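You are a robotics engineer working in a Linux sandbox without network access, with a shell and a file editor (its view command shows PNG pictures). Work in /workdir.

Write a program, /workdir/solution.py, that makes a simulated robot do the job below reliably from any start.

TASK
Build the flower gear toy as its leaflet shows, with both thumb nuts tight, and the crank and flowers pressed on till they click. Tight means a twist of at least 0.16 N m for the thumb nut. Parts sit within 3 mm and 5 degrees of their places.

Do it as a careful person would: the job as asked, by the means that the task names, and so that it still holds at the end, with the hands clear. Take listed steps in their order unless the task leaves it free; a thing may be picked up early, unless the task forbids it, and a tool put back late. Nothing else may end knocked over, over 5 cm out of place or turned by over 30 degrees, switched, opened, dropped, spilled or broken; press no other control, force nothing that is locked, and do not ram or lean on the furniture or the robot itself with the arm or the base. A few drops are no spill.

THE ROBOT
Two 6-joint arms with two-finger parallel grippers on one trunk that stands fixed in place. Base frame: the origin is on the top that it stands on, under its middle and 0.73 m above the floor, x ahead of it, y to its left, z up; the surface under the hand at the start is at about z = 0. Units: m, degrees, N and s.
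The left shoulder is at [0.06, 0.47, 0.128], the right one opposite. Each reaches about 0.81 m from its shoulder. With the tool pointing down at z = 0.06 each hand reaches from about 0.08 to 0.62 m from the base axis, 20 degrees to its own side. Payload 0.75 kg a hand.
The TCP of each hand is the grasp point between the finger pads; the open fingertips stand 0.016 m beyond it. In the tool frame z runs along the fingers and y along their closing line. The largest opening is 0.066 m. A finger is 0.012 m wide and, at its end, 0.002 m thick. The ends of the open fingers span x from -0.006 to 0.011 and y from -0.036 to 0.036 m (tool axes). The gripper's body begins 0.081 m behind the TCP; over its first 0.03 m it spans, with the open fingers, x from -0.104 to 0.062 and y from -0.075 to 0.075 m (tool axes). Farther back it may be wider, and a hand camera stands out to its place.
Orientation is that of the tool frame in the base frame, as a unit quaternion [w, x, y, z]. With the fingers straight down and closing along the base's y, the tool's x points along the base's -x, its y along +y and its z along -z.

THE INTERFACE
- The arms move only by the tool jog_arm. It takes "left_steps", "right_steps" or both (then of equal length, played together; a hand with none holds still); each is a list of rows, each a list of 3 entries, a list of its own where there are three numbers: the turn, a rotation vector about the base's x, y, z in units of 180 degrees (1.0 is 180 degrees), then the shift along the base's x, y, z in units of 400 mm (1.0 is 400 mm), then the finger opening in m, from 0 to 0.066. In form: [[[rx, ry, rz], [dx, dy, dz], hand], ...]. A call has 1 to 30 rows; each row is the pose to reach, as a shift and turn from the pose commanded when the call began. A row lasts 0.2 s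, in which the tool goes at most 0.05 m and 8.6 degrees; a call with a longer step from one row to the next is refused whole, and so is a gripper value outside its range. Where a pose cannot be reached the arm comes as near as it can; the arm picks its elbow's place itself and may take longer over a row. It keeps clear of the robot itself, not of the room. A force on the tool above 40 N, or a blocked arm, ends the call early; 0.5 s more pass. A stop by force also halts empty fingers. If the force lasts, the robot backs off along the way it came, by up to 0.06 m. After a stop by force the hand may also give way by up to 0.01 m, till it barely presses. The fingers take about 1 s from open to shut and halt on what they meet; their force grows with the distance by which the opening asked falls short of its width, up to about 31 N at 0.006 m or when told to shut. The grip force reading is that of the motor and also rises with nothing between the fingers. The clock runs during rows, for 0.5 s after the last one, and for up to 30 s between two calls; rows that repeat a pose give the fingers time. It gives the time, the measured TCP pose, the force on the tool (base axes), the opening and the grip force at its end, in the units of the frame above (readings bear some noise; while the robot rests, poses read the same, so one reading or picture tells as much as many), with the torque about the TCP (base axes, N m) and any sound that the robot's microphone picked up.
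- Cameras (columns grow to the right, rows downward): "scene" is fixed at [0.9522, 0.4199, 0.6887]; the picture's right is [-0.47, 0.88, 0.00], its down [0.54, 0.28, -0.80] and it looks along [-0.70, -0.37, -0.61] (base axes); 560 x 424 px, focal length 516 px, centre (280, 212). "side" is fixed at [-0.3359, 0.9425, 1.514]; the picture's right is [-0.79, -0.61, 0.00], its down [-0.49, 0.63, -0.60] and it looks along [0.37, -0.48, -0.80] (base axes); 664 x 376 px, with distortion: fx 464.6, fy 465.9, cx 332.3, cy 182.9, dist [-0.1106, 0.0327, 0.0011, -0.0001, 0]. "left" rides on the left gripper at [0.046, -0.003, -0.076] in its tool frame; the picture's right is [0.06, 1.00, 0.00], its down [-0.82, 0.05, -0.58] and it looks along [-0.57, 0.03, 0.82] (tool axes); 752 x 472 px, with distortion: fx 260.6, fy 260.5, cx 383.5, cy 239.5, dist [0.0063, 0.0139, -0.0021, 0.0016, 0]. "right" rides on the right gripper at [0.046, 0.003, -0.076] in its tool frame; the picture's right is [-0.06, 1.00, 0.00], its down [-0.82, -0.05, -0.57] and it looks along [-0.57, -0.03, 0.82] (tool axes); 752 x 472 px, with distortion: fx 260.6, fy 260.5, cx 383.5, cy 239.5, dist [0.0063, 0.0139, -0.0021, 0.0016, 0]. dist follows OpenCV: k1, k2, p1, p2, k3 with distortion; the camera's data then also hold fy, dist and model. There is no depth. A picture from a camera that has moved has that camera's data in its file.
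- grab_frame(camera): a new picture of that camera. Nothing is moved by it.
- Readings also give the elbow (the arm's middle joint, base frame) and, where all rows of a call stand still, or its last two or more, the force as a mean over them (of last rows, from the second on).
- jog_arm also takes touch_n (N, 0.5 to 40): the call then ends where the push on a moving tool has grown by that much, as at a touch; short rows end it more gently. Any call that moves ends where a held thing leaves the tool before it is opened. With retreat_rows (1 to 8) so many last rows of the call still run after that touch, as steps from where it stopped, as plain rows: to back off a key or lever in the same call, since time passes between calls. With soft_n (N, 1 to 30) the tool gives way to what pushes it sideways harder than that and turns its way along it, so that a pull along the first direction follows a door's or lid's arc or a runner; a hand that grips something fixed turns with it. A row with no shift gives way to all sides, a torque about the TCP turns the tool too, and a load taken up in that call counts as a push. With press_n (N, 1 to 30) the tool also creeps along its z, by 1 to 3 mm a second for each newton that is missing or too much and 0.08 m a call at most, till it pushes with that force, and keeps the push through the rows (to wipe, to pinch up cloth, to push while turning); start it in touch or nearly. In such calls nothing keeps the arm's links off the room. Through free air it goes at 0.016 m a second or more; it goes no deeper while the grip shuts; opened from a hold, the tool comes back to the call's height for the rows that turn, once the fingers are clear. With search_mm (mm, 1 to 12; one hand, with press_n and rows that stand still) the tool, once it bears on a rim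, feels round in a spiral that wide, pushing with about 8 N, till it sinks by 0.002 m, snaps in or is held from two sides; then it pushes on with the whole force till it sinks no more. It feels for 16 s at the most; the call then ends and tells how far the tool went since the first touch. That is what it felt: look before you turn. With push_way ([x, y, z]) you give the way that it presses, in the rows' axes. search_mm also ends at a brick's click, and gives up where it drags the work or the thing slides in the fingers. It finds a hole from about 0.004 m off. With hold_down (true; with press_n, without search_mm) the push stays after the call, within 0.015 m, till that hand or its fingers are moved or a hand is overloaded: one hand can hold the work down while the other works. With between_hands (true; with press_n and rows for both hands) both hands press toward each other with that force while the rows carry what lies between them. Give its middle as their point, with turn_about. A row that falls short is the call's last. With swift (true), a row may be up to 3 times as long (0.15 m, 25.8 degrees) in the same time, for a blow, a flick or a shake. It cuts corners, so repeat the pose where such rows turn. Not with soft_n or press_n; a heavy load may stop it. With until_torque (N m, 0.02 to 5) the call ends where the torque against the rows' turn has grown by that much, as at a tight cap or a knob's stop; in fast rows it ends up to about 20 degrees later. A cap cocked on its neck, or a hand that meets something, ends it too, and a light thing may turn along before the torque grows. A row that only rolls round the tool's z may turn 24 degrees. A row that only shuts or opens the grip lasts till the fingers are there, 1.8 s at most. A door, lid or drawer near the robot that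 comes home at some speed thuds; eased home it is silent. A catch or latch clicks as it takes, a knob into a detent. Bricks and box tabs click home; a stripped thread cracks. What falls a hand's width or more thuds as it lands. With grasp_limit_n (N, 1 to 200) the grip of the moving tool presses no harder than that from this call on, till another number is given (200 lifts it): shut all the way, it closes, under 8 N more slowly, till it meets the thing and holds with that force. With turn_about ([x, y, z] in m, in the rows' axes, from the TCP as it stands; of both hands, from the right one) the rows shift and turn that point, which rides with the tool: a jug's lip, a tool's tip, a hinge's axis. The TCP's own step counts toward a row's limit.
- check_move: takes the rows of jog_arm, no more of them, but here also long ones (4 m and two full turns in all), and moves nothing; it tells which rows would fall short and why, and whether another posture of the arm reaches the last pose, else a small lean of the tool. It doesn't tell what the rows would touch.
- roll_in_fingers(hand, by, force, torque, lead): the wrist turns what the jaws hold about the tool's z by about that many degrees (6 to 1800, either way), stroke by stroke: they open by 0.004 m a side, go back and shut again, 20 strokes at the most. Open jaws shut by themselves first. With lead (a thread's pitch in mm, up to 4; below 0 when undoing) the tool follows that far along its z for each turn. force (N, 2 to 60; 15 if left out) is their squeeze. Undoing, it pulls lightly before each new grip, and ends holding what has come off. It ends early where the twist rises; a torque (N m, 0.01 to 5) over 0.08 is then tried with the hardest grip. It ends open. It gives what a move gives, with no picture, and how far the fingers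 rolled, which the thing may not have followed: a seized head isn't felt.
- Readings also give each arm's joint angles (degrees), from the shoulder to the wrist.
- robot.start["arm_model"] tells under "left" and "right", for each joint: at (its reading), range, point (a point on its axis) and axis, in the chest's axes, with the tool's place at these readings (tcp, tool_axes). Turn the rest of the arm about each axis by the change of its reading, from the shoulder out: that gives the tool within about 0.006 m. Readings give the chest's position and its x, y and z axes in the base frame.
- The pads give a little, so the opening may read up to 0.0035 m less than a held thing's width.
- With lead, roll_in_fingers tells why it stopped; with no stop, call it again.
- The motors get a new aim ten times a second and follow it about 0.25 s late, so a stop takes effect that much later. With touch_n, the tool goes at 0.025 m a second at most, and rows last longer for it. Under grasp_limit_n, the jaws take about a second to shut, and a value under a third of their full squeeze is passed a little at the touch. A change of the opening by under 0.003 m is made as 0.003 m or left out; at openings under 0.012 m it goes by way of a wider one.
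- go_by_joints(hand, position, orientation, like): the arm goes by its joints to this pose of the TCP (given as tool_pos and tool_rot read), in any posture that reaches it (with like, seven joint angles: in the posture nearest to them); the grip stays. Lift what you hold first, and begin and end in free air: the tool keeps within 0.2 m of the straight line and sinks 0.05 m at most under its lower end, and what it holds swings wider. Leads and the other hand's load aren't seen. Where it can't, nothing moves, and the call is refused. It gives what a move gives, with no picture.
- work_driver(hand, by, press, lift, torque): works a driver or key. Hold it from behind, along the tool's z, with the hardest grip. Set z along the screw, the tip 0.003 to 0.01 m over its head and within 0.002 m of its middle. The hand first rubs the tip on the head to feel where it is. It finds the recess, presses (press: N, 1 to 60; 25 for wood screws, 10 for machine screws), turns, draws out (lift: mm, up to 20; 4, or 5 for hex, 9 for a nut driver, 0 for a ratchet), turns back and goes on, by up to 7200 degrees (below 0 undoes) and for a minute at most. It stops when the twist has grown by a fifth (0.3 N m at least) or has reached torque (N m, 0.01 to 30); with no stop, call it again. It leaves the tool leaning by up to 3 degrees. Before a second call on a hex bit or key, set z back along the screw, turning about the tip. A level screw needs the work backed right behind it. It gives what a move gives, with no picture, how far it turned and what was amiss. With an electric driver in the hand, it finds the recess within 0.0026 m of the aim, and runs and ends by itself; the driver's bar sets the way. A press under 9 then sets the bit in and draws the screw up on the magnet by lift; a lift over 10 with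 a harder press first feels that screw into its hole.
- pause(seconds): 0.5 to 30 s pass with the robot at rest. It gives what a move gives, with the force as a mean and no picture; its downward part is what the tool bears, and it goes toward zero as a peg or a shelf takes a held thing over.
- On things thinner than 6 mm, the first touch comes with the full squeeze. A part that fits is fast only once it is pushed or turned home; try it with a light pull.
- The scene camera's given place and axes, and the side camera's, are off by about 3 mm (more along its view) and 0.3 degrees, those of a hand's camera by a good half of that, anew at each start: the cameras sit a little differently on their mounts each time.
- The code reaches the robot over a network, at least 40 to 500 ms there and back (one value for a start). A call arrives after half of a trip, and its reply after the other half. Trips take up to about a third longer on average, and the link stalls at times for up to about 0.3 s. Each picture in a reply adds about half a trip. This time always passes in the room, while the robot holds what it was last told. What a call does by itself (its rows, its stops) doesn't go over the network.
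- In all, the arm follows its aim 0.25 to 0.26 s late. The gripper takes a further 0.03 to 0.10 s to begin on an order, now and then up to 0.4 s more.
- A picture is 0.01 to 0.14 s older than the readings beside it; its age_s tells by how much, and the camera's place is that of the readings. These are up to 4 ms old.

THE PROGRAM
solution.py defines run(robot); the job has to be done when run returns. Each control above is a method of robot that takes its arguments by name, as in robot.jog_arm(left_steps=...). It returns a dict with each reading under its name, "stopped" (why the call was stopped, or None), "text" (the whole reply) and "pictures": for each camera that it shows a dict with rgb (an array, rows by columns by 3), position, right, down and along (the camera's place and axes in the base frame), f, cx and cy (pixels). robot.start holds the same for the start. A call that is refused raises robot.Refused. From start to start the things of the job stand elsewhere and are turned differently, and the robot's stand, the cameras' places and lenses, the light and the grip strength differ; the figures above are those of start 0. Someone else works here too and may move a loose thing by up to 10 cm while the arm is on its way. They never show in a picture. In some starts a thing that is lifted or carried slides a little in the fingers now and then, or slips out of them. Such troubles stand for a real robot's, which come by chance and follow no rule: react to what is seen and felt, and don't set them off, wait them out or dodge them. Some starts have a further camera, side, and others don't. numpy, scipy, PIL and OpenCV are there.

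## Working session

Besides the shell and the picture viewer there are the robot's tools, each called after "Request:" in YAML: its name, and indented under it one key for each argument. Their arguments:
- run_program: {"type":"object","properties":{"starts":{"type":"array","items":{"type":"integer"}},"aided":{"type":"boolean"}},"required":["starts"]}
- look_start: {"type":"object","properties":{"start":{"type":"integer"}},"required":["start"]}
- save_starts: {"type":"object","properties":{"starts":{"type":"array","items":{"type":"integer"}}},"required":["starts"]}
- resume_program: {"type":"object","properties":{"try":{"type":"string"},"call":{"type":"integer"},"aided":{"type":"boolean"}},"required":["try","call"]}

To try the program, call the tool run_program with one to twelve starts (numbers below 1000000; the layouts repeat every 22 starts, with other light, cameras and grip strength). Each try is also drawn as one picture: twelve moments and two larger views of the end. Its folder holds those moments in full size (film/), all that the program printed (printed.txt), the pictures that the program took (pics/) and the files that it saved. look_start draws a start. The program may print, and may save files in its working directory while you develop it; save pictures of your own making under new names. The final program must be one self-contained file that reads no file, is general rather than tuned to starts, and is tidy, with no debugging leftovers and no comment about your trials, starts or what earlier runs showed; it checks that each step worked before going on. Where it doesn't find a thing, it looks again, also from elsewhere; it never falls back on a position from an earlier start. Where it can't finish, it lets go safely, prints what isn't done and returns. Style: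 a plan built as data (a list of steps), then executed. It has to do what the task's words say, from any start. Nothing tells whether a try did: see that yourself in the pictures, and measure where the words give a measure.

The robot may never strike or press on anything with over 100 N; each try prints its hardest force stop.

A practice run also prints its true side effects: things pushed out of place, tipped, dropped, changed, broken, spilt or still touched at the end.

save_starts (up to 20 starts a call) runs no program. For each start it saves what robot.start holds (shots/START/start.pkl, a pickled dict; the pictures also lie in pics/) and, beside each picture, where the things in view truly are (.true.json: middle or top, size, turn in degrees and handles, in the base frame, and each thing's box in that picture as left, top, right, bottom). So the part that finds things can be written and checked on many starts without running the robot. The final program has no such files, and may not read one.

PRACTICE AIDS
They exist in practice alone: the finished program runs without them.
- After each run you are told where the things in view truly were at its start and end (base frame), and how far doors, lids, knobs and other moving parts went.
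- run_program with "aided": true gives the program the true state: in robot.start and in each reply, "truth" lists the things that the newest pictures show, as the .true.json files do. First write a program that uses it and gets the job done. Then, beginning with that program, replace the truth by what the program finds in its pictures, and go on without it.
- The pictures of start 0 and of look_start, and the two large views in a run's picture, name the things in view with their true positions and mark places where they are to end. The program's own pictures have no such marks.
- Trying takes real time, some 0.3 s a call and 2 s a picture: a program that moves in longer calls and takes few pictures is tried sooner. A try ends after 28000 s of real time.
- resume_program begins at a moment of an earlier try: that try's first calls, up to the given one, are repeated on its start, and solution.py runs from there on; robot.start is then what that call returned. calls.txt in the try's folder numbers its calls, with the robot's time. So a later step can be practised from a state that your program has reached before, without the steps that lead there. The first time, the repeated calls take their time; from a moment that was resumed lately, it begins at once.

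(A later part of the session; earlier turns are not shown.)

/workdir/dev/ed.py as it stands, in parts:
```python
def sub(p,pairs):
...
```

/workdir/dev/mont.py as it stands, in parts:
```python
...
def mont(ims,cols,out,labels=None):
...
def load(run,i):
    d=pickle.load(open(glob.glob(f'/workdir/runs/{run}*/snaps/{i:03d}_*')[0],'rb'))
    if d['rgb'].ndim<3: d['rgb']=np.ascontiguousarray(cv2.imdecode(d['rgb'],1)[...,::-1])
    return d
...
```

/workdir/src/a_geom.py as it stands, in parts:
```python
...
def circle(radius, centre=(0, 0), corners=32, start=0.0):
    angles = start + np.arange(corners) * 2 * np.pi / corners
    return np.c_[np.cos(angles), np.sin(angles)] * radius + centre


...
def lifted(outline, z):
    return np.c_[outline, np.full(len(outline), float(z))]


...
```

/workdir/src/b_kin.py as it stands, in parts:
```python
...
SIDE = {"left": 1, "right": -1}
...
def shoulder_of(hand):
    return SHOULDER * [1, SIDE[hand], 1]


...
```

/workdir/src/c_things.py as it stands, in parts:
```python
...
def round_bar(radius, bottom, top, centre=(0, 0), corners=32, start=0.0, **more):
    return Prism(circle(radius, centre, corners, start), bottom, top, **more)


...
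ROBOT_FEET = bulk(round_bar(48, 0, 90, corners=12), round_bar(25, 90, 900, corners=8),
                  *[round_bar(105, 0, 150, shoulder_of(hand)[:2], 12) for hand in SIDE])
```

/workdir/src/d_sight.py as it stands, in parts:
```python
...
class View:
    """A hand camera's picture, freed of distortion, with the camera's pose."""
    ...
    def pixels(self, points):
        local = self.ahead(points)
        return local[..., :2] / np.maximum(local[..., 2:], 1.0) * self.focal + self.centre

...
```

```bash
cd /workdir; cat src/j_crew.py dev/tail.py; ls dev
```

```text
from i_plan import *


# ---------------------------------------------------------------- both hands: looking over the table

# Places (x, y on the hand's own side, z), yaws and pitches of the tool.
SETTLING_LOOKS = [((290, 60, 190), 0, 0), ((270, 20, 130), -50, 10), ((280, 60, 110), 30, -10), ((240, 120, 120), -100, 0)]
OVERVIEW = [((360, 150, 190), 0, 15), ((280, 200, 190), 0, 0), ((170, 130, 190), 0, 0), ((170, 330, 190), 0, 0),
            ((280, 330, 190), 0, 0), ((370, 330, 190), 0, 0), ((300, 450, 190), 0, 0)]
FIXTURE_REGIONS = {"base": (285, 0), "strip": (397, 0), "gear board": (310, 300), "flower board": (310, -345)}
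SURE, PLAUSIBLE = 0.48, 0.33


class Scouts:
    def __init__(self, robot):
        self.robot, self.bench = robot, Bench()
        self.survey, self.parts = self.bench.survey, self.bench.parts
        self.hands = {side: Hand(robot, side, self.bench) for side in SIDE}
        self.busy, self.faults = "left", (Trouble, robot.Refused, ValueError, cv2.error)

    def use(self, side):
        """This side's hand, with the other one out of its way."""
        for other in self.hands.values():
            if other.hand != side:
                self.park(other)
        self.busy = side
        return self.hands[side]

    def park(self, hand):
        if length(twist_between(hand.tool, parked(hand.hand))[:3]) > 30:
            hand.travel(parked(hand.hand))

    def seek_fixture(self, view, name, near, span, yaws):
        """Seeks a fixture in a picture. Where the find does not fit, all stays as it was."""
        kept = self.survey.state.copy(), self.survey.cover.copy(), set(self.survey.known)
        self.survey.search(view, name, near, span, yaws)
        view.fits = self.survey.locate(view, sorted(self.survey.known), self.bench.covered(view))
        log("found", name, view.fits.get(name), self.survey.state[self.survey.slots[name]])  #dbg
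        if not view.fits.get(name):
            self.survey.state, self.survey.cover, self.survey.known = kept

    def look_from(self, hand, place, yaw, pitch):
        """One picture of the table from above. Fixtures that are not yet known, or have been moved, are sought in it."""
        side = SIDE[hand.hand]
        hand.travel(pose(np.multiply(place, (1, side, 1)), hanging(side * yaw * DEG, pitch * DEG)), OPEN)
        view = hand.look()
        for name, near in FIXTURE_REGIONS.items():
            known = name in self.survey.known
            frame = self.survey.frame(name) if known else flat_pose(*near, -90 * DEG)
            shown = view.shows(placed(frame, FIXTURES[name].points)).mean()
            wanted = not view.fits.get(name) and (known or not self.bench.seen_parts())
            if wanted and shown > (0.4 if name in ("base", "strip") else 0.7) and abs(view.eye[1] - frame[1, 3]) < 160:
                span, swing = (110, 30) if known else (70, 14)
                self.seek_fixture(view, name, frame[:2, 3], span, yaw_of(frame) + np.arange(-swing, swing + 1, 2) * DEG)
        view.pin = self.survey.pinned(view.pose)
        white = table_white(view, self.survey)
        if white is not None:
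            self.bench.whites[hand.hand].append(white)
        return view

    def look_round(self, side):
        """Pictures of one side of the table; of the base alone if the hand holds something."""
        hand = self.use(side)
        return [self.look_from(hand, *station) for station in SETTLING_LOOKS[:1] + ([] if hand.held else OVERVIEW)]

    def survey_table(self):
        """Finds the arms' errors, the fixtures, the leaflet and every part."""
        for hand in self.hands.values():
            hand.reset_aim()
        views = []
        for side in SIDE:
            hand = self.use(side)
            hand.travel(pose((290, 60 * SIDE[side], 110), hanging(0)))
            for opening in (20.0, OPEN):
                hand.squeeze(opening)
                self.survey.seat_camera(Arm.look(hand))
            views += [self.look_from(hand, *station) for station in SETTLING_LOOKS + OVERVIEW]
        if set(FIXTURES) - self.survey.known:
            raise Trouble("not found: " + ", ".join(set(FIXTURES) - self.survey.known))
        for view in views:
            local, anchor = view.pin
            view.pose = self.survey.frame(anchor) @ local if anchor else local
        for colour, place in zip(HOLES, AXLE_STORE):
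            self.parts[f"{colour} axle"].put(pose(place), "gear board")
        self.parts["sign"].put(pose(SIGN_STORE), "flower board")
        self.parts["strip"].put(pose(REST_TOP * Z), "strip")
        self.bench.others["rest"] = (REST, self.survey.frame("strip"))
        self.bench.others["leaflet"] = (LEAFLET, find_leaflet(views, self.bench.solids()[:3] + [(STRIP.bulk, self.parts["strip"].frame)]))
        self.find_parts(views)
        nuts = [self.parts[f"{side} nut"] for side in POSTS]
        if all(nut.local is not None for nut in nuts) and nuts[0].middle[1] < nuts[1].middle[1]:
            for nut, frame in zip(nuts, (nuts[1].frame, nuts[0].frame)):
                nut.leave(frame)

    def close_views(self, spot, count=3, yaws=np.arange(0, 360, 20) * DEG):
        """Pictures of a spot from nearby, from sides as far apart as the arm and the room allow."""
        side = "left" if spot[1] > 0 else "right"
        hand, tools = self.use(self.busy if abs(spot[1]) < 100 else side), []
        for yaw in yaws:
            eye = spot + 150 * (np.cos(30 * DEG) * Z - np.sin(30 * DEG) * heading(yaw))
            axes = hanging(yaw, 15 * DEG)
            tools.append(pose(eye - axes @ CAMERA_SEAT[hand.hand][:3, 3], axes))
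        costs = ease(hand.hand, self.survey.offsets(hand.hand), np.array(tools), 0)
        costs[[clearance(placed(tool, hand_points(OPEN)), self.bench.solids()) < 12 for tool in tools]] = np.inf
        chosen = []
        while len(chosen) < count and np.isfinite(costs.min()):
            chosen.append(np.argmin(costs))
            costs = costs + 8 * np.maximum(1 - np.abs(wrapped(yaws - yaws[chosen[-1]])) / (110 * DEG), 0)
        views = []
        for index in sorted(chosen, key=lambda k: hand.joints_for(tools[k])[5]):
            hand.travel(tools[index], OPEN)
            views.append(hand.look())
        return views

    def inspect(self, part, guesses, *details):
        """The part's pose by close pictures, starting from each of these guesses, and how well they agree with it."""
        views, screens = self.close_views(part.middle, 2, *details), self.bench.near(part.middle, 50, part)
        frames = [refine(part.kind.shape, best_spin(part.kind, part.frame @ guess, views, screens), views, 5, screens)
                  for guess in guesses]
        return max(((frame, agreement(part.kind.shape, frame, views, screens)) for frame in frames), key=lambda result: result[1])

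    def missing(self, tint):
        return [part for part in self.parts.values() if part.tint == tint and part.local is None]

    def find_at(self, parts, views, spot):
        """Puts down the one of these parts that lies at a spot, if one does. Closer pictures are added to the views."""
        worth, part, frame = self.bench.identify(parts, views, spot)
        if worth < SURE:
            views += self.close_views(spot)
            worth, part, frame = self.bench.identify(parts, views, spot)
        if worth < SURE:
            worth, part, frame = self.bench.identify(parts, views, spot, thorough=True)
        log("spot", spot, "%.2f" % worth, part and part.name, frame is not None and (placed(frame, part.kind.shape.middle), round(angle_between(frame[:3, 2], Z) / DEG)))  #dbg
        if worth > PLAUSIBLE:
            part.leave(frame)

    def find_parts(self, views):
        """Seeks every coloured part whose place is not known."""
        for tint in TINTS:
            tried = [placed(self.survey.frame("base"), (u, AXLE_LINE, 30)) for u in POSTS.values()]
            while self.missing(tint) and len(tried) < 8:
                leaflet, stand = self.bench.others["leaflet"]
                spots = [spot for spot in coloured_spots(views, self.bench.masks(views, tint), (70, 570), (-610, 610))
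                         if all(length((spot - other)[:2]) > 20 for other in tried)
                         and not (leaflet.depths(placed(inverse(stand), spot - np.outer((-6, 25, 60, 100), X))) > 0).any()]
                if not spots:
                    break
                tried.append(spots[0])
                self.find_at(self.missing(tint), views, spots[0])

    def find(self, part):
        """Seeks a part that is not where it was, on the whole table."""
        views = []
        for side in sorted(SIDE, key=lambda side: side != self.busy):
            views += self.look_round(side)
            self.find_parts(views)
            if part.local is not None:
                return
        raise Trouble(f"the {part.name} was not found")
import os,pickle,time,traceback,sys,resource
np.set_printoptions(precision=2,suppress=True,linewidth=200)
def log(*a): print(*a,file=LOG,flush=True)
def show(t): return t*[1,1,1,1/DEG,1/DEG,1/DEG]
def describe(T): return 'tilt%d yaw%d'%(angle_between(T[:3,2],-Z)/DEG,np.arctan2(-T[0,1],T[1,1])/DEG)
class Rec:
    def __init__(s,r): s.r=r; s.start=r.start; s.Refused=r.Refused; s.n=0; s.last={k:v for k,v in r.start.items() if k!='pictures'}; s.log=[]; os.makedirs('snaps',exist_ok=True); s.calls=0; s.tag=''
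    def grab_frame(s,camera):
        r=s.r.grab_frame(camera=camera); s.calls+=1
        d=dict(r['pictures'][camera]); d.update(cam=camera,read=s.last,truth=r.get('truth'),tag=s.tag); d['rgb']=cv2.imencode('.jpg',d['rgb'][...,::-1],[1,97,cv2.IMWRITE_JPEG_SAMPLING_FACTOR,cv2.IMWRITE_JPEG_SAMPLING_FACTOR_444])[1]
        pickle.dump(d,open(f'snaps/{s.n:03d}_{camera}.pkl','wb')); s.n+=1
        return r
    def __getattr__(s,name):
        f=getattr(s.r,name)
        def g(**kw):
            r=f(**kw); s.calls+=1
            s.last={k:v for k,v in r.items() if k not in('pictures','truth')}
            s.log.append((s.calls,name,kw,s.last))
            extra=[l for l in r['text'].split('\n') if not l.startswith(('t:','left_','right_','chest','left joints','right joints'))]
            if extra: log('   >>',s.calls,name,' | '.join(extra)[:300])
            return r
        return g
def state_of(crew):
    b=crew.bench
    return dict(survey=b.survey.__dict__,parts={n:{k:v for k,v in p.__dict__.items() if k not in('survey','kind')} for n,p in b.parts.items()},whites=b.whites,others={k:v[1] for k,v in b.others.items()},
        hands={h:dict(aim=a.aim,grip=a.grip,seats=a.seats,joints=a.joints) for h,a in crew.hands.items()},calls=crew.robot.calls)
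def restore(crew,d):
    b=crew.bench; b.survey.__dict__.update(d['survey']); b.whites=d['whites']
    for n,p in d['parts'].items(): b.parts[n].__dict__.update(p)
    for k,F in d['others'].items(): b.others[k]=({'robot':ROBOT_FEET,'rest':REST,'leaflet':LEAFLET}[k],F)
    for h,a in d['hands'].items(): crew.hands[h].__dict__.update(a)
    crew.robot.calls=d['calls']
def run(robot):
    global LOG
    LOG=open('log.txt','w'); robot=Rec(robot); crew=Crew(robot); first=0; t0=time.time()
    if 'resume' in OPTS:
        r,*k=OPTS['resume'].split(':'); first=int(k[-1]); restore(crew,pickle.load(open(f'/workdir/runs/{r}/state{int(k[0]):02d}.pkl','rb')))
    try:
        for k,(name,*args) in enumerate(PLAN):
            if k<first or k in eval(OPTS.get('skip','()')): continue
            pickle.dump(state_of(crew),open(f'state{k:02d}.pkl','wb'))
            if k>=int(OPTS.get('stop',99)): break
            log('STEP',k,name,args,'call',robot.calls,'t',robot.last['t'],'real %.0f cpu %.0f'%(time.time()-t0,time.process_time()))
            if not crew.do(name,*args): print('GAVE UP at',k,name,args); log('GAVE UP'); pickle.dump(state_of(crew),open('state99.pkl','wb')); break
        pickle.dump(state_of(crew),open(f'state{len(PLAN):02d}.pkl','wb'))
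        if 'stop' not in OPTS: crew.withdraw()
        log('END call',robot.calls,'real %.0f cpu %.0f'%(time.time()-t0,time.process_time()),'MB',resource.getrusage(0).ru_maxrss//1000)
    except Exception as e:
        pickle.dump(state_of(crew),open('state99.pkl','wb')); log('call',robot.calls)
        log(traceback.format_exc()); print('FAILED at step',k,name,args,repr(e))
    pickle.dump(robot.log,open('log.pkl','wb'))
__pycache__
bias.py
build.py
colstat.py
crops.py
ed.py
exp1.py
exp2.py
exp3.py
exp4.py
exp5.py
exp_common.py
exp_data.py
find1.py
find2.py
fit2.py
fitdims.py
fitdims_min.py
fric.py
geo0.py
hyp.py
leaf.py
lib0.py
mont.py
off.py
ov.py
ovs.py
pecks.py
pegs.py
play.py
rec.py
showparts.py
sim0.py
slides.py
stats.py
stiff.py
t1.py
t_axle.py
t_axle2.py
t_fit.py
t_leaf.py
t_mask.py
t_nut.py
t_nuts.py
t_plan.py
t_sign.py
tail.py
torq.py
```

```bash
cd /workdir; cat dev/ovs.py dev/t_sign.py dev/mont.py; ls runs/033_start55 runs/033_start55/film | head -60; tail -30 runs/033_start55/log.txt
```

```text
"""python3 ovs.py RUN STATE snap[,snap] [crop] [scale]: overlays known parts and fixtures"""
import sys,pickle; sys.path.insert(0,'/workdir/src')
from k_job import *
from mont import load,mont
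np.set_printoptions(precision=2,suppress=True,linewidth=200)
def bench_of(run,k):
    d=pickle.load(open(f'/workdir/runs/{run}/state{k:02d}.pkl','rb')); b=Bench(); b.survey.__dict__.update(d['survey']); b.whites=d['whites']
    for n,p in d['parts'].items(): b.parts[n].__dict__.update(p)
    for n,F in d['others'].items(): b.others[n]=({'robot':ROBOT_FEET,'rest':REST,'leaflet':LEAFLET}[n],F)
    return b
def view_of(b,run,i):
    d=load(run,i); S=b.survey; q=read_joints(d['read'],d['cam'])
    v=View(d['cam'],d,q,d['read'][d['cam']+'_width']*1000); S.advance(v); S.hide_fingers(v); v.fits=S.locate(v,sorted(S.known)); return v
def draw(v,things,crop,sc):
    im=cv2.resize(v.rgb[crop[1]:crop[3],crop[0]:crop[2]],None,fx=sc,fy=sc,interpolation=cv2.INTER_CUBIC)
    for shape,F in things:
        p=placed(F,shape.edges(placed(inverse(F),v.eye))[0]); p=p[v.ahead(p)[:,2]>10]
        for q in v.pixels(p):
            if np.abs(q).max()<3000: cv2.circle(im,tuple(np.round((q-crop[:2]+0.5)*sc-0.5).astype(int)),0,(0,255,0),-1)
    return im
if __name__=='__main__':
    run=sys.argv[1]; b=bench_of(run,int(sys.argv[2])); crop=eval(sys.argv[4]) if len(sys.argv)>4 else (0,0,752,472); sc=float(sys.argv[5]) if len(sys.argv)>5 else 1.5
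    ims=[]
    for i in eval('['+sys.argv[3]+']'):
        v=view_of(b,run,i); print(i,v.fits); ims.append(draw(v,[(p.kind.shape,p.frame) for p in b.seen_parts()],crop,sc))
    mont(ims,2 if len(ims)>1 else 1,'/workdir/tmp/a.png')
from ovs import *
import i_plan,k_job,h_bench
i_plan.log=print
b=bench_of('033_start55',19); part=b.parts['sign']
goal=b.survey.frame('base')@pose((*SLOT.mean(0), BASE_TOP - SLOT_DEPTH))
P=Planner(b,part,goal[None],SIDE,4.0)
print(part.frame[:3,3],goal[:3,3])
for u in (-20,0,20):
  for pitch in (-20,-10,0,10,20):
    for line in (90,-90):
        axes=hanging(line*DEG-np.pi/2,pitch*DEG); g=pose(np.array((u,0,32))-axes@(3.4,0,9),axes)
        out=[]
        for F in (part.frame,goal):
            t=F@g; out+=[round(float(ease('right',b.survey.offsets('right'),t[None],1.0)[0]),1),np.round(P.room('right',t,4.0,(4.0,2.5))[1],1)]
        print(u,pitch,line,out,np.round(margins(backward('right',part.frame@g)-b.survey.offsets('right'))/DEG))
import sys,glob,pickle,cv2,numpy as np
def mont(ims,cols,out,labels=None):
    ims=[np.ascontiguousarray(i) for i in ims]
    h=max(i.shape[0] for i in ims); w=max(i.shape[1] for i in ims)
    rows=(len(ims)+cols-1)//cols
    M=np.zeros((rows*h,cols*w,3),np.uint8)
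    for k,i in enumerate(ims):
        i=i.copy()
        if labels: cv2.putText(i,str(labels[k]),(3,14),0,0.5,(255,0,255),1)
        M[k//cols*h:k//cols*h+i.shape[0],k%cols*w:k%cols*w+i.shape[1]]=i
    cv2.imwrite(out,M[...,::-1])
def load(run,i):
    d=pickle.load(open(glob.glob(f'/workdir/runs/{run}*/snaps/{i:03d}_*')[0],'rb'))
    if d['rgb'].ndim<3: d['rgb']=np.ascontiguousarray(cv2.imdecode(d['rgb'],1)[...,::-1])
    return d
if __name__=='__main__':
    run=sys.argv[1]; idx=eval(sys.argv[2]); cols=int(sys.argv[3]); crop=eval(sys.argv[4]) if len(sys.argv)>4 else (0,0,752,472); sc=float(sys.argv[5]) if len(sys.argv)>5 else 1
    ims=[load(run,i)['rgb'][crop[1]:crop[3],crop[0]:crop[2]] for i in idx]
    if sc!=1: ims=[cv2.resize(i,None,fx=sc,fy=sc,interpolation=cv2.INTER_CUBIC if sc>1 else cv2.INTER_AREA) for i in ims]
    mont(ims,cols,'/workdir/tmp/a.png',list(idx))
runs/033_start55:
calls.txt
film
film.png
log.pkl
log.txt
pics
printed.txt
snaps
solution.py
state00.pkl
state01.pkl
state02.pkl
state03.pkl
state04.pkl
state05.pkl
state06.pkl
state07.pkl
state08.pkl
state09.pkl
state10.pkl
state11.pkl
state12.pkl
state13.pkl
state14.pkl
state15.pkl
state16.pkl
state17.pkl
state18.pkl
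state19.pkl
state20.pkl
state99.pkl

runs/033_start55/film:
00_0s.png
01_38s.png
02_75s.png
03_142s.png
04_205s.png
05_293s.png
06_366s.png
07_510s.png
08_710s.png
09_876s.png
10_1026s.png
11_1178s.png
  look 167 {'base': True, 'flower': True, 'gear b': True} 2.9
  look 168 {'base': True, 'gear b': True} 0.7
  look 169 {'base': True, 'gear b': True} 0.9
  look 170 {'base': True, 'gear b': True} 5.8
  look 171 {'base': True, 'gear b': True} 3.6
  look 172 {'base': True, 'gear b': True} 1.9
  look 173 {'base': True, 'gear b': True} 2.9
  look 174 {'gear b': True} 3.5
TROUBLE fit_sign () call 618 the sign cannot be grasped 
  look 175 {'base': True, 'flower': True, 'gear b': True} 2.0
  look 176 {'base': True, 'gear b': True} 0.6
  look 177 {'base': True, 'gear b': True} 2.0
  look 178 {'base': True, 'gear b': True} 4.9
  look 179 {'base': True, 'gear b': True} 2.2
  look 180 {'base': True, 'gear b': True} 2.1
  look 181 {'base': True, 'gear b': True} 2.1
  base again {'base': False, 'gear board': True}
  look 182 {'base': False, 'gear b': True} 3.9
TROUBLE fit_sign () call 636 the sign cannot be grasped 
  look 183 {'base': True, 'flower': True, 'gear b': True} 0.9
  look 184 {'base': True, 'gear b': True} 0.5
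  look 185 {'base': True, 'gear b': True} 0.5
  look 186 {'base': True, 'gear b': True} 6.5
  look 187 {'base': True, 'gear b': True} 2.5
  look 188 {'base': True, 'gear b': True} 1.9
  look 189 {'base': True, 'gear b': True} 3.9
  look 190 {'gear b': True} 3.2
TROUBLE fit_sign () call 654 the sign cannot be grasped 
GAVE UP
END call 657 real 1637 cpu 60 MB 209
```

View /workdir/start0/pics/000_side.png

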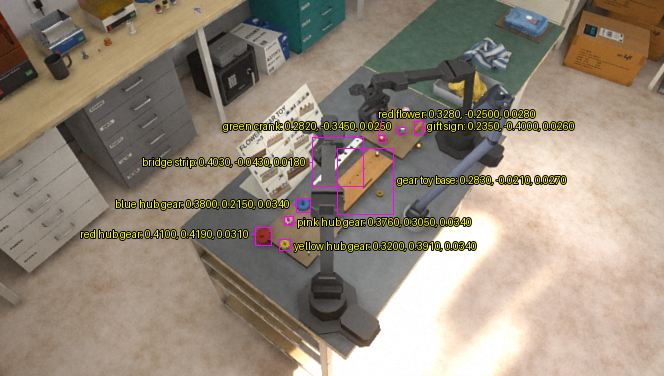

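```bash
cd /workdir; ls shots/ | head -30; ls shots/1 shots/1/pics 2>/dev/null| head; cat > dev/t_foot.py <<'E'
from ovs import *
import json
d=pickle.load(open('/workdir/shots/%s/start.pkl'%sys.argv[1],'rb'))
ims=[]
for cam in ('scene','side'):
    if cam not in d['pictures']: continue
    v=View('left',d['pictures'][cam],None,0)
    for hand in SIDE:
        c=shoulder_of(hand); p=v.pixels(c*[1,1,0]+[0,0,70]).astype(int)
        if not(0<p[0]<v.size[0] and 0<p[1]<v.size[1]): continue
        x0,y0=max(p[0]-70,0),max(p[1]-70,0); sc=5
        im=cv2.resize((np.clip((v.rgb[y0:y0+140,x0:x0+140]/255)**0.5,0,1)*255).astype(np.uint8),None,fx=sc,fy=sc,interpolation=cv2.INTER_CUBIC)
        for r,z,col in ((105,0,(255,0,0)),(105,70,(255,255,0)),(105,150,(0,255,0)),(70,150,(0,255,255))):
            for q in v.pixels(lifted(circle(r,c[:2],60),z)): cv2.circle(im,tuple(np.round((q-(x0,y0)+0.5)*sc).astype(int)),1,col,-1)
        ims.append(im)
mont(ims,2,'/workdir/tmp/a.png')
E
cd dev; python3 t_foot.py 0
```

```text
0
1
10
11
12
13
14
15
16
17
18
19
2
20
21
22
23
24
25
3
4
5
6
7
8
9
shots/1:
pics
start.pkl

shots/1/pics:
000_left.json
000_left.png
000_left.true.json
000_right.json
000_right.png
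```

View /workdir/tmp/a.png

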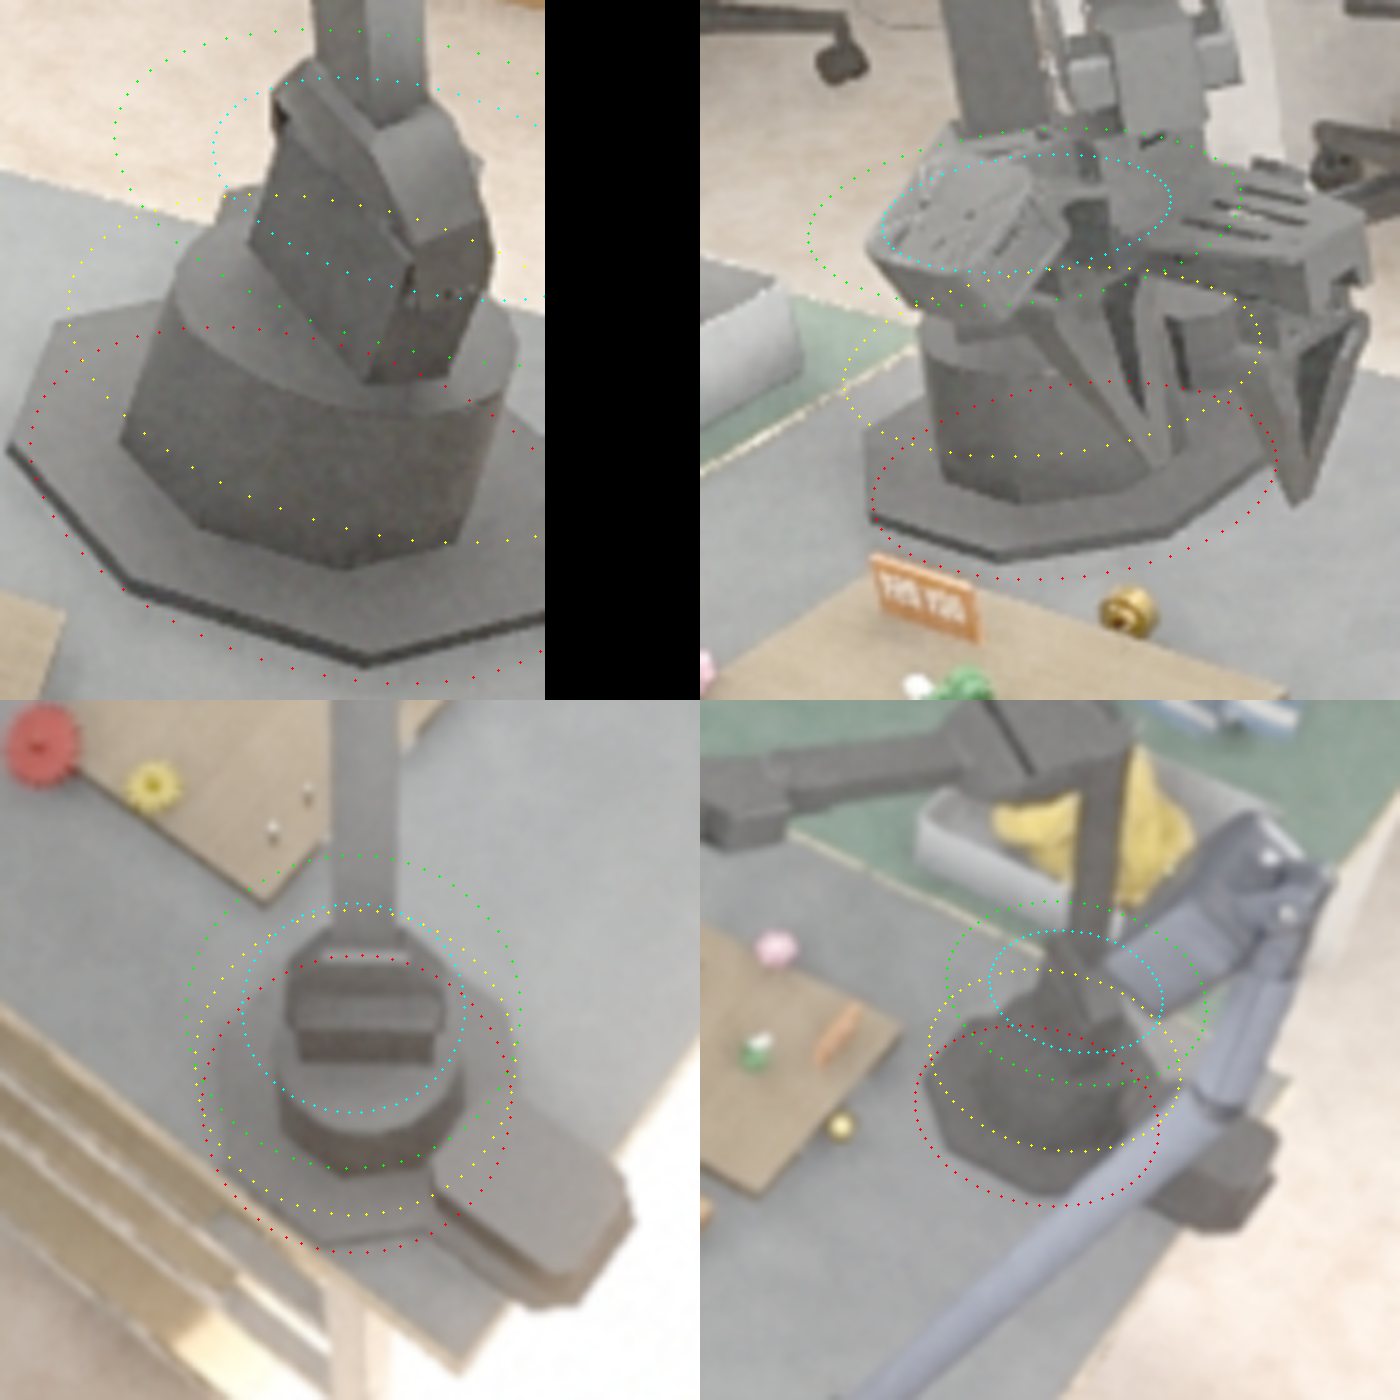

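```bash
cd /workdir/dev; cat ed.py; python3 - <<'E'
from ed import sub
sub('c_things.py',[("""                  *[round_bar(105, 0, 150, shoulder_of(hand)[:2], 12) for hand in SIDE])""",
"""                  *[round_bar(*tier, shoulder_of(hand)[:2], 12) for hand in SIDE for tier in ((112, 0, 12), (75, 12, 88), (62, 88, 160))])""")])
E
python3 t_sign.py
```

```text
def sub(p,pairs):
    p='/workdir/src/'+p; s=open(p).read()
    for a,b in pairs:
        if isinstance(a,tuple):
            i=s.index(a[0]); j=s.index(a[1],i+1) if a[1] else len(s); s=s[:i]+b+s[j:]
        else:
            assert s.count(a)==1,(p,a,s.count(a)); s=s.replace(a,b)
    open(p,'w').write(s)
[ 221.99 -405.9     5.  ] [240.2  -23.29  10.  ]
-20 -20 90 [0.8, np.float64(0.0), 1.5, np.float64(0.0)] [166.  74.  12. 141.  38.  92.]
-20 -20 -90 [0.5, np.float64(0.0), 1.0, np.float64(0.0)] [124.  78.  22. 147.  48. 131.]
-20 -10 90 [0.6, np.float64(0.0), 1.5, np.float64(0.0)] [154.  73.  13. 154.  37.  72.]
-20 -10 -90 [0.2, np.float64(0.0), 0.1, np.float64(0.0)] [131.  81.  19. 154.  43. 120.]
-20 0 90 [0.6, np.float64(0.0), 1.8, np.float64(0.0)] [143.  75.  16. 164.  38.  53.]
-20 0 -90 [0.2, np.float64(0.0), 0.0, np.float64(0.0)] [141.  76.  16. 164.  38. 105.]
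-20 10 90 [0.9, np.float64(0.0), 2.2, np.float64(0.0)] [133.  80.  18. 154.  43.  37.]
-20 10 -90 [0.5, np.float64(0.0), 0.1, np.float64(0.0)] [152.  74.  14. 154.  36.  86.]
-20 20 90 [1.4, np.float64(0.0), 2.8, np.float64(0.0)] [125.  80.  21. 147.  49.  26.]
-20 20 -90 [1.0, np.float64(0.0), 0.5, np.float64(0.0)] [164.  74.  12. 141.  38.  66.]
0 -20 90 [0.8, np.float64(0.0), 1.5, np.float64(0.0)] [167.  75.  12. 142.  40.  98.]
0 -20 -90 [0.5, np.float64(0.0), 0.5, np.float64(0.0)] [128.  81.  20. 146.  48. 128.]
0 -10 90 [0.5, np.float64(0.0), 1.4, np.float64(0.0)] [161.  73.  13. 154.  38.  79.]
0 -10 -90 [0.2, np.float64(0.0), 0.1, np.float64(0.0)] [136.  78.  17. 153.  42. 116.]
0 0 90 [0.6, np.float64(0.0), 1.7, np.float64(0.0)] [149.  74.  14. 164.  39.  59.]
0 0 -90 [0.2, np.float64(0.0), 0.0, np.float64(0.0)] [147.  74.  15. 164.  39.  99.]
0 10 90 [0.8, np.float64(0.0), 2.1, np.float64(0.0)] [138.  77.  17. 153.  43.  42.]
0 10 -90 [0.5, np.float64(0.0), 0.1, np.float64(0.0)] [158.  73.  13. 154.  38.  80.]
0 20 90 [1.3, np.float64(0.0), 2.6, np.float64(0.0)] [130.  82.  19. 146.  48.  29.]
0 20 -90 [1.1, np.float64(0.0), 0.5, np.float64(0.0)] [169.  74.  12. 142.  40.  60.]
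20 -20 90 [0.7, np.float64(0.0), 1.4, np.float64(0.0)] [160.  75.  12. 143.  42. 104.]
20 -20 -90 [0.5, np.float64(0.0), 0.5, np.float64(0.0)] [133.  82.  18. 145.  47. 124.]
20 -10 90 [0.5, np.float64(0.0), 1.3, np.float64(0.0)] [168.  73.  13. 154.  39.  85.]
20 -10 -90 [0.3, np.float64(0.0), 0.1, np.float64(0.0)] [142.  76.  15. 153.  42. 111.]
20 0 90 [0.5, np.float64(0.0), 1.6, np.float64(0.0)] [155.  73.  14. 164.  39.  65.]
20 0 -90 [0.3, np.float64(0.0), 0.0, np.float64(0.0)] [153.  73.  14. 164.  39.  93.]
20 10 90 [0.8, np.float64(0.0), 2.0, np.float64(0.0)] [144.  76.  15. 152.  42.  47.]
20 10 -90 [0.6, np.float64(0.0), 0.1, np.float64(0.0)] [165.  72.  13. 154.  39.  73.]
20 20 90 [1.3, np.float64(0.0), 2.6, np.float64(0.0)] [134.  81.  17. 144.  47.  33.]
20 20 -90 [1.1, np.float64(0.0), 0.5, np.float64(0.0)] [162.  75.  12. 143.  42.  54.]
```

```bash
cd /workdir/runs; grep -n "TROUBLE" 033_*/log.txt | grep -v "cannot be grasped" | cut -c1-200; grep -n -B14 -A3 "TROUBLE fit_cap" 033_start51/log.txt | cut -c1-220 | head -60
```

```text
033_start51/log.txt:123:TROUBLE fit_gear ('blue',) call 158 the blue gear is not where it was 
033_start51/log.txt:441:TROUBLE fit_cap ('crank', 'green') call 565 the base is not where it was 
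033_start52/log.txt:180:TROUBLE fit_gear ('pink',) call 218 there is no free way to a place 
033_start52/log.txt:253:TROUBLE fit_gear ('pink',) call 304 the pink gear does not go into its place 
033_start54/log.txt:371:TROUBLE fit_cap ('red flower', 'red') call 516 the red flower is not where it was 
033_start56/log.txt:518:TROUBLE fit_cap ('crank', 'green') call 651 the base is not where it was 
033_start56/log.txt:541:TROUBLE fit_cap ('crank', 'green') call 685 the base is not where it was 
033_start66/log.txt:172:TROUBLE fit_gear ('blue',) call 227 the blue gear is not to be seen in its place 
033_start66/log.txt:201:TROUBLE fit_gear ('blue',) call 270 the blue gear is not to be seen in its place 
033_start66/log.txt:230:TROUBLE fit_gear ('blue',) call 313 the blue gear is not to be seen in its place 
033_start66/log.txt:259:TROUBLE fit_gear ('blue',) call 356 the blue gear is not right in its place 
033_start66/log.txt:287:TROUBLE fit_gear ('blue',) call 399 the blue gear is not to be seen in its place 
033_start66/log.txt:316:TROUBLE fit_gear ('blue',) call 442 the blue gear is not to be seen in its place 
033_start66/log.txt:345:TROUBLE fit_gear ('blue',) call 485 the blue gear is not to be seen in its place 
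033_start70/log.txt:245:TROUBLE fit_nut ('left',) call 320 the left nut is not where it was 
427-  lies 0.45 [ 0.18 -3.64 -0.56  1.06  0.56 -3.36]
428-  look 149 {'base': True, 'flower': True} 5.2
429-  look 150 {'base': True, 'flower': True} 1.2
430-  look 151 {'flower': True} 2.2
431-spot [ 294.98 -319.31   23.37] 0.66 crank (array([ 294.69, -322.69,   25.8 ]), 90)
432-  plan 20.9 1 legs, checks 26
433- leg right hold 11.0 from [ 312.72 -328.71   26.86] tilt45 yaw142 to [281.53  64.86  49.6 ] tilt45 yaw18 (24.0, 19.0)
434-  look 152 {'flower': True} 6.1
435-  before 0.72 [ 0.15  3.2  -0.68  0.51  0.46  0.94]
436-  grasp [ 0.47  1.39 -0.47 -0.23 -0.03 -0.31] width 9.2 11.0
437-  look 153 {'base': True, 'gear b': True} 11.9
438-  held 0.73 [ 0.18 -0.35 -2.19 -0.06  4.27 -0.49]
439-  look 154 {'gear b': True} 8.0
440-  held 0.74 [ 0.    0.02 -0.13 -0.11 -0.07 -0.06]
441:TROUBLE fit_cap ('crank', 'green') call 565 the base is not where it was 
442-  look 155 {'flower': True} 7.2
443-  held 0.74 [ 0.24  0.11 -0.51 -0.25  0.67 -0.23]
444-  laid at -0.4417359619857528 [2.7, 1.2, 8.1]
```

```bash
cd /workdir/runs; grep -n -B10 -A3 "TROUBLE fit_gear" 033_start52/log.txt | cut -c1-220 | head -60; cat ../dev/t_axle.py ../dev/t_axle2.py
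```

```text
170-  down [-0.18  0.5   1.09 -0.18 -0.09  0.15] [-1.4, 3.2, 8.6]
171-  look 68 {'gear b': False, 'base': True, 'flower': True, 'strip': True} 0.8
172-  seated 0.59 [-0.22  0.56  1.59  0.19  0.1   0.04]
173-STEP 10 fit_gear ['pink'] call 213 t 417.3 real 541 cpu 34
174-  plan 7.1 1 legs, checks 2
175- leg left hold 14.0 from [385.39 289.6   17.43] tilt19 yaw-40 to [ 287.66 -135.12   24.  ] tilt20 yaw-56 (27.0, 22.0)
176-  base again {'base': True, 'gear board': True}
177-  look 69 {'base': True, 'gear b': True} 3.4
178-  before 0.61 [-0.44  1.02  0.92 -1.16 -0.6  -0.17]
179-  grasp [ 0.26  0.8   0.6  -0.22  0.06 -0.1 ] width 12.5 14.0
180:TROUBLE fit_gear ('pink',) call 218 there is no free way to a place 
181-  look 70 {'gear b': True} 22.6
182-  held 0.61 [ 0.55 -0.14 -0.77  0.63 -0.07  0.1 ]
183-  laid at 1.5457525887942793 [-0.2, -0.5, 14.8]
--
243-  peck [-1.2  0.3] [-3.42  0.56 21.79 -0.59 -0.11 -0.26] [-5.8, 15.2, 1.9]
244-  look 98 {'base': True, 'flower': True, 'strip': True} 1.0
245-  held 0.59 [-0.02 -0.02 -0.06  0.12 -0.02 -0.08]
246-  peck [-0.9  0.3] [-0.14  0.11 21.3  -0.65 -0.34  0.04] [-5.9, 16.0, 6.0]
247-  look 99 {'base': True, 'flower': True, 'strip': True} 0.4
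248-  held 0.58 [ 0.04 -0.    0.05 -0.05  0.09 -0.01]
249-  peck [ 1.5 -1.2] [ 1.11 -1.62 21.32 -0.87 -0.15  0.13] [-3.1, 9.9, 7.0]
250-  look 100 {'base': True, 'flower': True, 'strip': True} 0.6
251-  held 0.63 [ 0.    0.01 -0.   -0.02  0.45 -0.09]
252-  peck [1.2 1.5] [ 1.91  1.81 21.48 -0.89 -0.29 -0.  ] [0.5, -1.9, 6.8]
253:TROUBLE fit_gear ('pink',) call 304 the pink gear does not go into its place 
254-  look 101 {'gear b': True} 16.0
255-  held 0.59 [-0.09 -0.06  0.28  0.11 -0.09  0.02]
256-  laid at 2.0427495834543095 [2.4, -2.0, 17.3]
import sys,pickle; sys.path.insert(0,'/workdir/src')
from k_job import *
from mont import load,mont
np.set_printoptions(precision=2,suppress=True,linewidth=200)
def view_of(run,i,state):
    d=load(run,i); S=Survey(); S.__dict__.update(pickle.load(open(f'/workdir/runs/{state}.pkl','rb'))['survey'])
    v=View(d['cam'],d,None,d['read'][d['cam']+'_width']*1000); v.pose=S.tool(d['cam'],read_joints(d['read'],d['cam']))@S.mount(d['cam']); 
    tool=v.pose@inverse(S.mount(d['cam'])); S.hide_fingers(v); return v,tool
if __name__=='__main__':
  ims=[]
  for run,idx,st in (('017_start2',[0,1,2,3,5,6,8,9,10,11,12,13,14,15],'014_start2/state01'),('014_start5',[30,31,34,37,38,52,53,54,57,61],'014_start5/state01')):
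    for i in idx:
        v,tool=view_of(run,i,st)
        if v.width>10: continue
        g=[g for g in grips_of(AXLE) if abs(g.tool[2,2]+np.cos((0 if i<47 else 10 if i<56 else 20)*DEG))<1e-3 and g.tool[0,2]**2+g.tool[1,2]**2<1e-6 or False]
        pitch=(0 if i<47 else 10 if i<56 else 20)*DEG
        axes=hanging(-np.pi/2,pitch); gt=pose(np.array((0,0,24))-axes@(PAD-5*Z),axes); F0=tool@inverse(gt); about=tool@pose(PAD-4*Z)
        res=[]
        for sw in np.arange(-16,33,4):
            F=about@pose(axes=turn(Y*sw*DEG))@inverse(about)@F0
            F=refine(AXLE.shape,F,[v],2.5,(),belief(F,about,np.r_[0.4,0.3,0.6,1*DEG,3*DEG,1*DEG]))
            res.append((agreement(AXLE.shape,F,[v]),sw,F))
        a,sw,F=max(res,key=lambda r:r[0]); t=twist_between(inverse(tool)@F0,inverse(tool)@F)
        print(run,i,'%.2f'%a,sw,t*[1,1,1,1/DEG,1/DEG,1/DEG],np.array([r[0] for r in res]))
        im=cv2.resize(v.rgb[130:270,326:446],None,fx=3,fy=3,interpolation=cv2.INTER_CUBIC); e,p=part_edges(v,AXLE.shape,F,2)
        for q,o in zip(v.pixels(placed(F,p)),e.open):
            cv2.circle(im,tuple(np.round((q-[326,130]+0.5)*3-0.5).astype(int)),1,(0,255,0) if o else (255,0,0),-1)
        ims.append(im)
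  mont(ims[::2],6,'/workdir/tmp/a.png')
import re,glob,sys,pickle
from mont import load
for d in sorted(glob.glob('/workdir/runs/03[13]_*')):
    run=d.split('/')[-1]
    for blk in open(d+'/log.txt').read().split('STEP ')[1:]:
        if 'fit_axle' not in blk.split('\n')[0]: continue
        leg=re.search(r'tilt(\d+) yaw(-?\d+) to .* tilt(\d+)',blk); g=re.search(r'grasp \[(.*?)\]',blk).group(1).split()[:3]
        after=blk[blk.index('grasp'):]
        idx=[int(i) for i in re.findall(r'look (\d+)',after)][:-1]
        out=[]
        for i in idx:
            t=[t for t in load(run,i)['truth'] if t['name']=='steel axle' and t['centre'][2]>0.04]
            out.append(t[0]['tilt'] if t else None)
        if len(idx)>2 or max(o or 0 for o in out)>1 or int(leg.group(1))>3: print(run,blk[:2],'tool tilt',leg.group(1),'grasp',g,'true tilts',out)
```

```bash
cd /workdir/dev; python3 mont.py 033_start51 "[153,154]" 2; sed -n 180,252p ../runs/033_start52/log.txt | grep -v "look\|held" | cut -c1-200
```

```text
TROUBLE fit_gear ('pink',) call 218 there is no free way to a place 
  laid at 1.5457525887942793 [-0.2, -0.5, 14.8]
  lies 0.29 [ 0.18  0.55 -0.89 -0.57 -2.88 -0.62]
spot [309.08 291.98  38.47] 0.58 pink gear (array([301.66, 296.92,  34.63]), 1)
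  plan 8.0 1 legs, checks 4
 leg left hold 14.0 from [301.37 296.96  17.63] tilt20 yaw-30 to [ 287.47 -139.23   24.  ] tilt19 yaw-56 (27.0, 22.0)
  before 0.63 [-0.54  0.36  0.52 -0.04 -0.39  0.15]
  grasp [ 1.39 -0.07  0.32  0.04 -0.09 -0.02] width 12.5 14.0
  peck [-0. -0.] [-0.35 -2.39 20.89 -0.89 -0.41  0.02] [-3.7, 9.3, 6.6]
  peck [-0. -0.] [ 0.06  0.06 21.36 -0.77 -0.31  0.1 ] [-0.7, -0.1, 5.1]
  peck [-0. -0.] [-0.17 -2.3  21.39 -1.18 -0.19 -0.13] [-1.3, 2.0, 8.7]
  peck [-0. -0.] [ 0.65 -0.33 21.25 -0.73 -0.29  0.02] [1.1, -3.8, 9.6]
  peck [-0.6  0.3] [ 0.81  0.68 21.41 -0.83 -0.44  0.3 ] [0.7, -1.7, 4.6]
  peck [-0.9 -0. ] [-1.74 -1.18 21.36 -0.61 -0.21 -0.08] [-6.7, 18.0, 3.3]
  peck [-0.6  0.3] [-0.71  0.7  21.62 -0.79 -0.2   0.27] [3.9, -10.7, 7.8]
  peck [-0.6 -0.3] [-0.05 -0.75 21.33 -0.83 -0.37  0.08] [-2.6, 7.8, 7.2]
  peck [-0.9  0.9] [-0.26  2.11 21.73 -0.74 -0.26  0.25] [2.0, -6.0, 6.2]
  peck [-1.2  0.3] [-0.96 -1.12 21.51 -0.99 -0.36 -0.06] [0.9, -0.6, 5.0]
  peck [ 1.5 -0.3] [ 1.75  0.17 21.35 -0.61 -0.25  0.23] [-5.9, 16.7, 6.7]
  peck [-1.5  0.6] [-1.85  1.81 21.58 -0.53 -0.34  0.18] [-5.4, 16.7, 2.1]
  peck [-1.2  0.3] [-3.42  0.56 21.79 -0.59 -0.11 -0.26] [-5.8, 15.2, 1.9]
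  peck [-0.9  0.3] [-0.14  0.11 21.3  -0.65 -0.34  0.04] [-5.9, 16.0, 6.0]
  peck [ 1.5 -1.2] [ 1.11 -1.62 21.32 -0.87 -0.15  0.13] [-3.1, 9.9, 7.0]
  peck [1.2 1.5] [ 1.91  1.81 21.48 -0.89 -0.29 -0.  ] [0.5, -1.9, 6.8]
```

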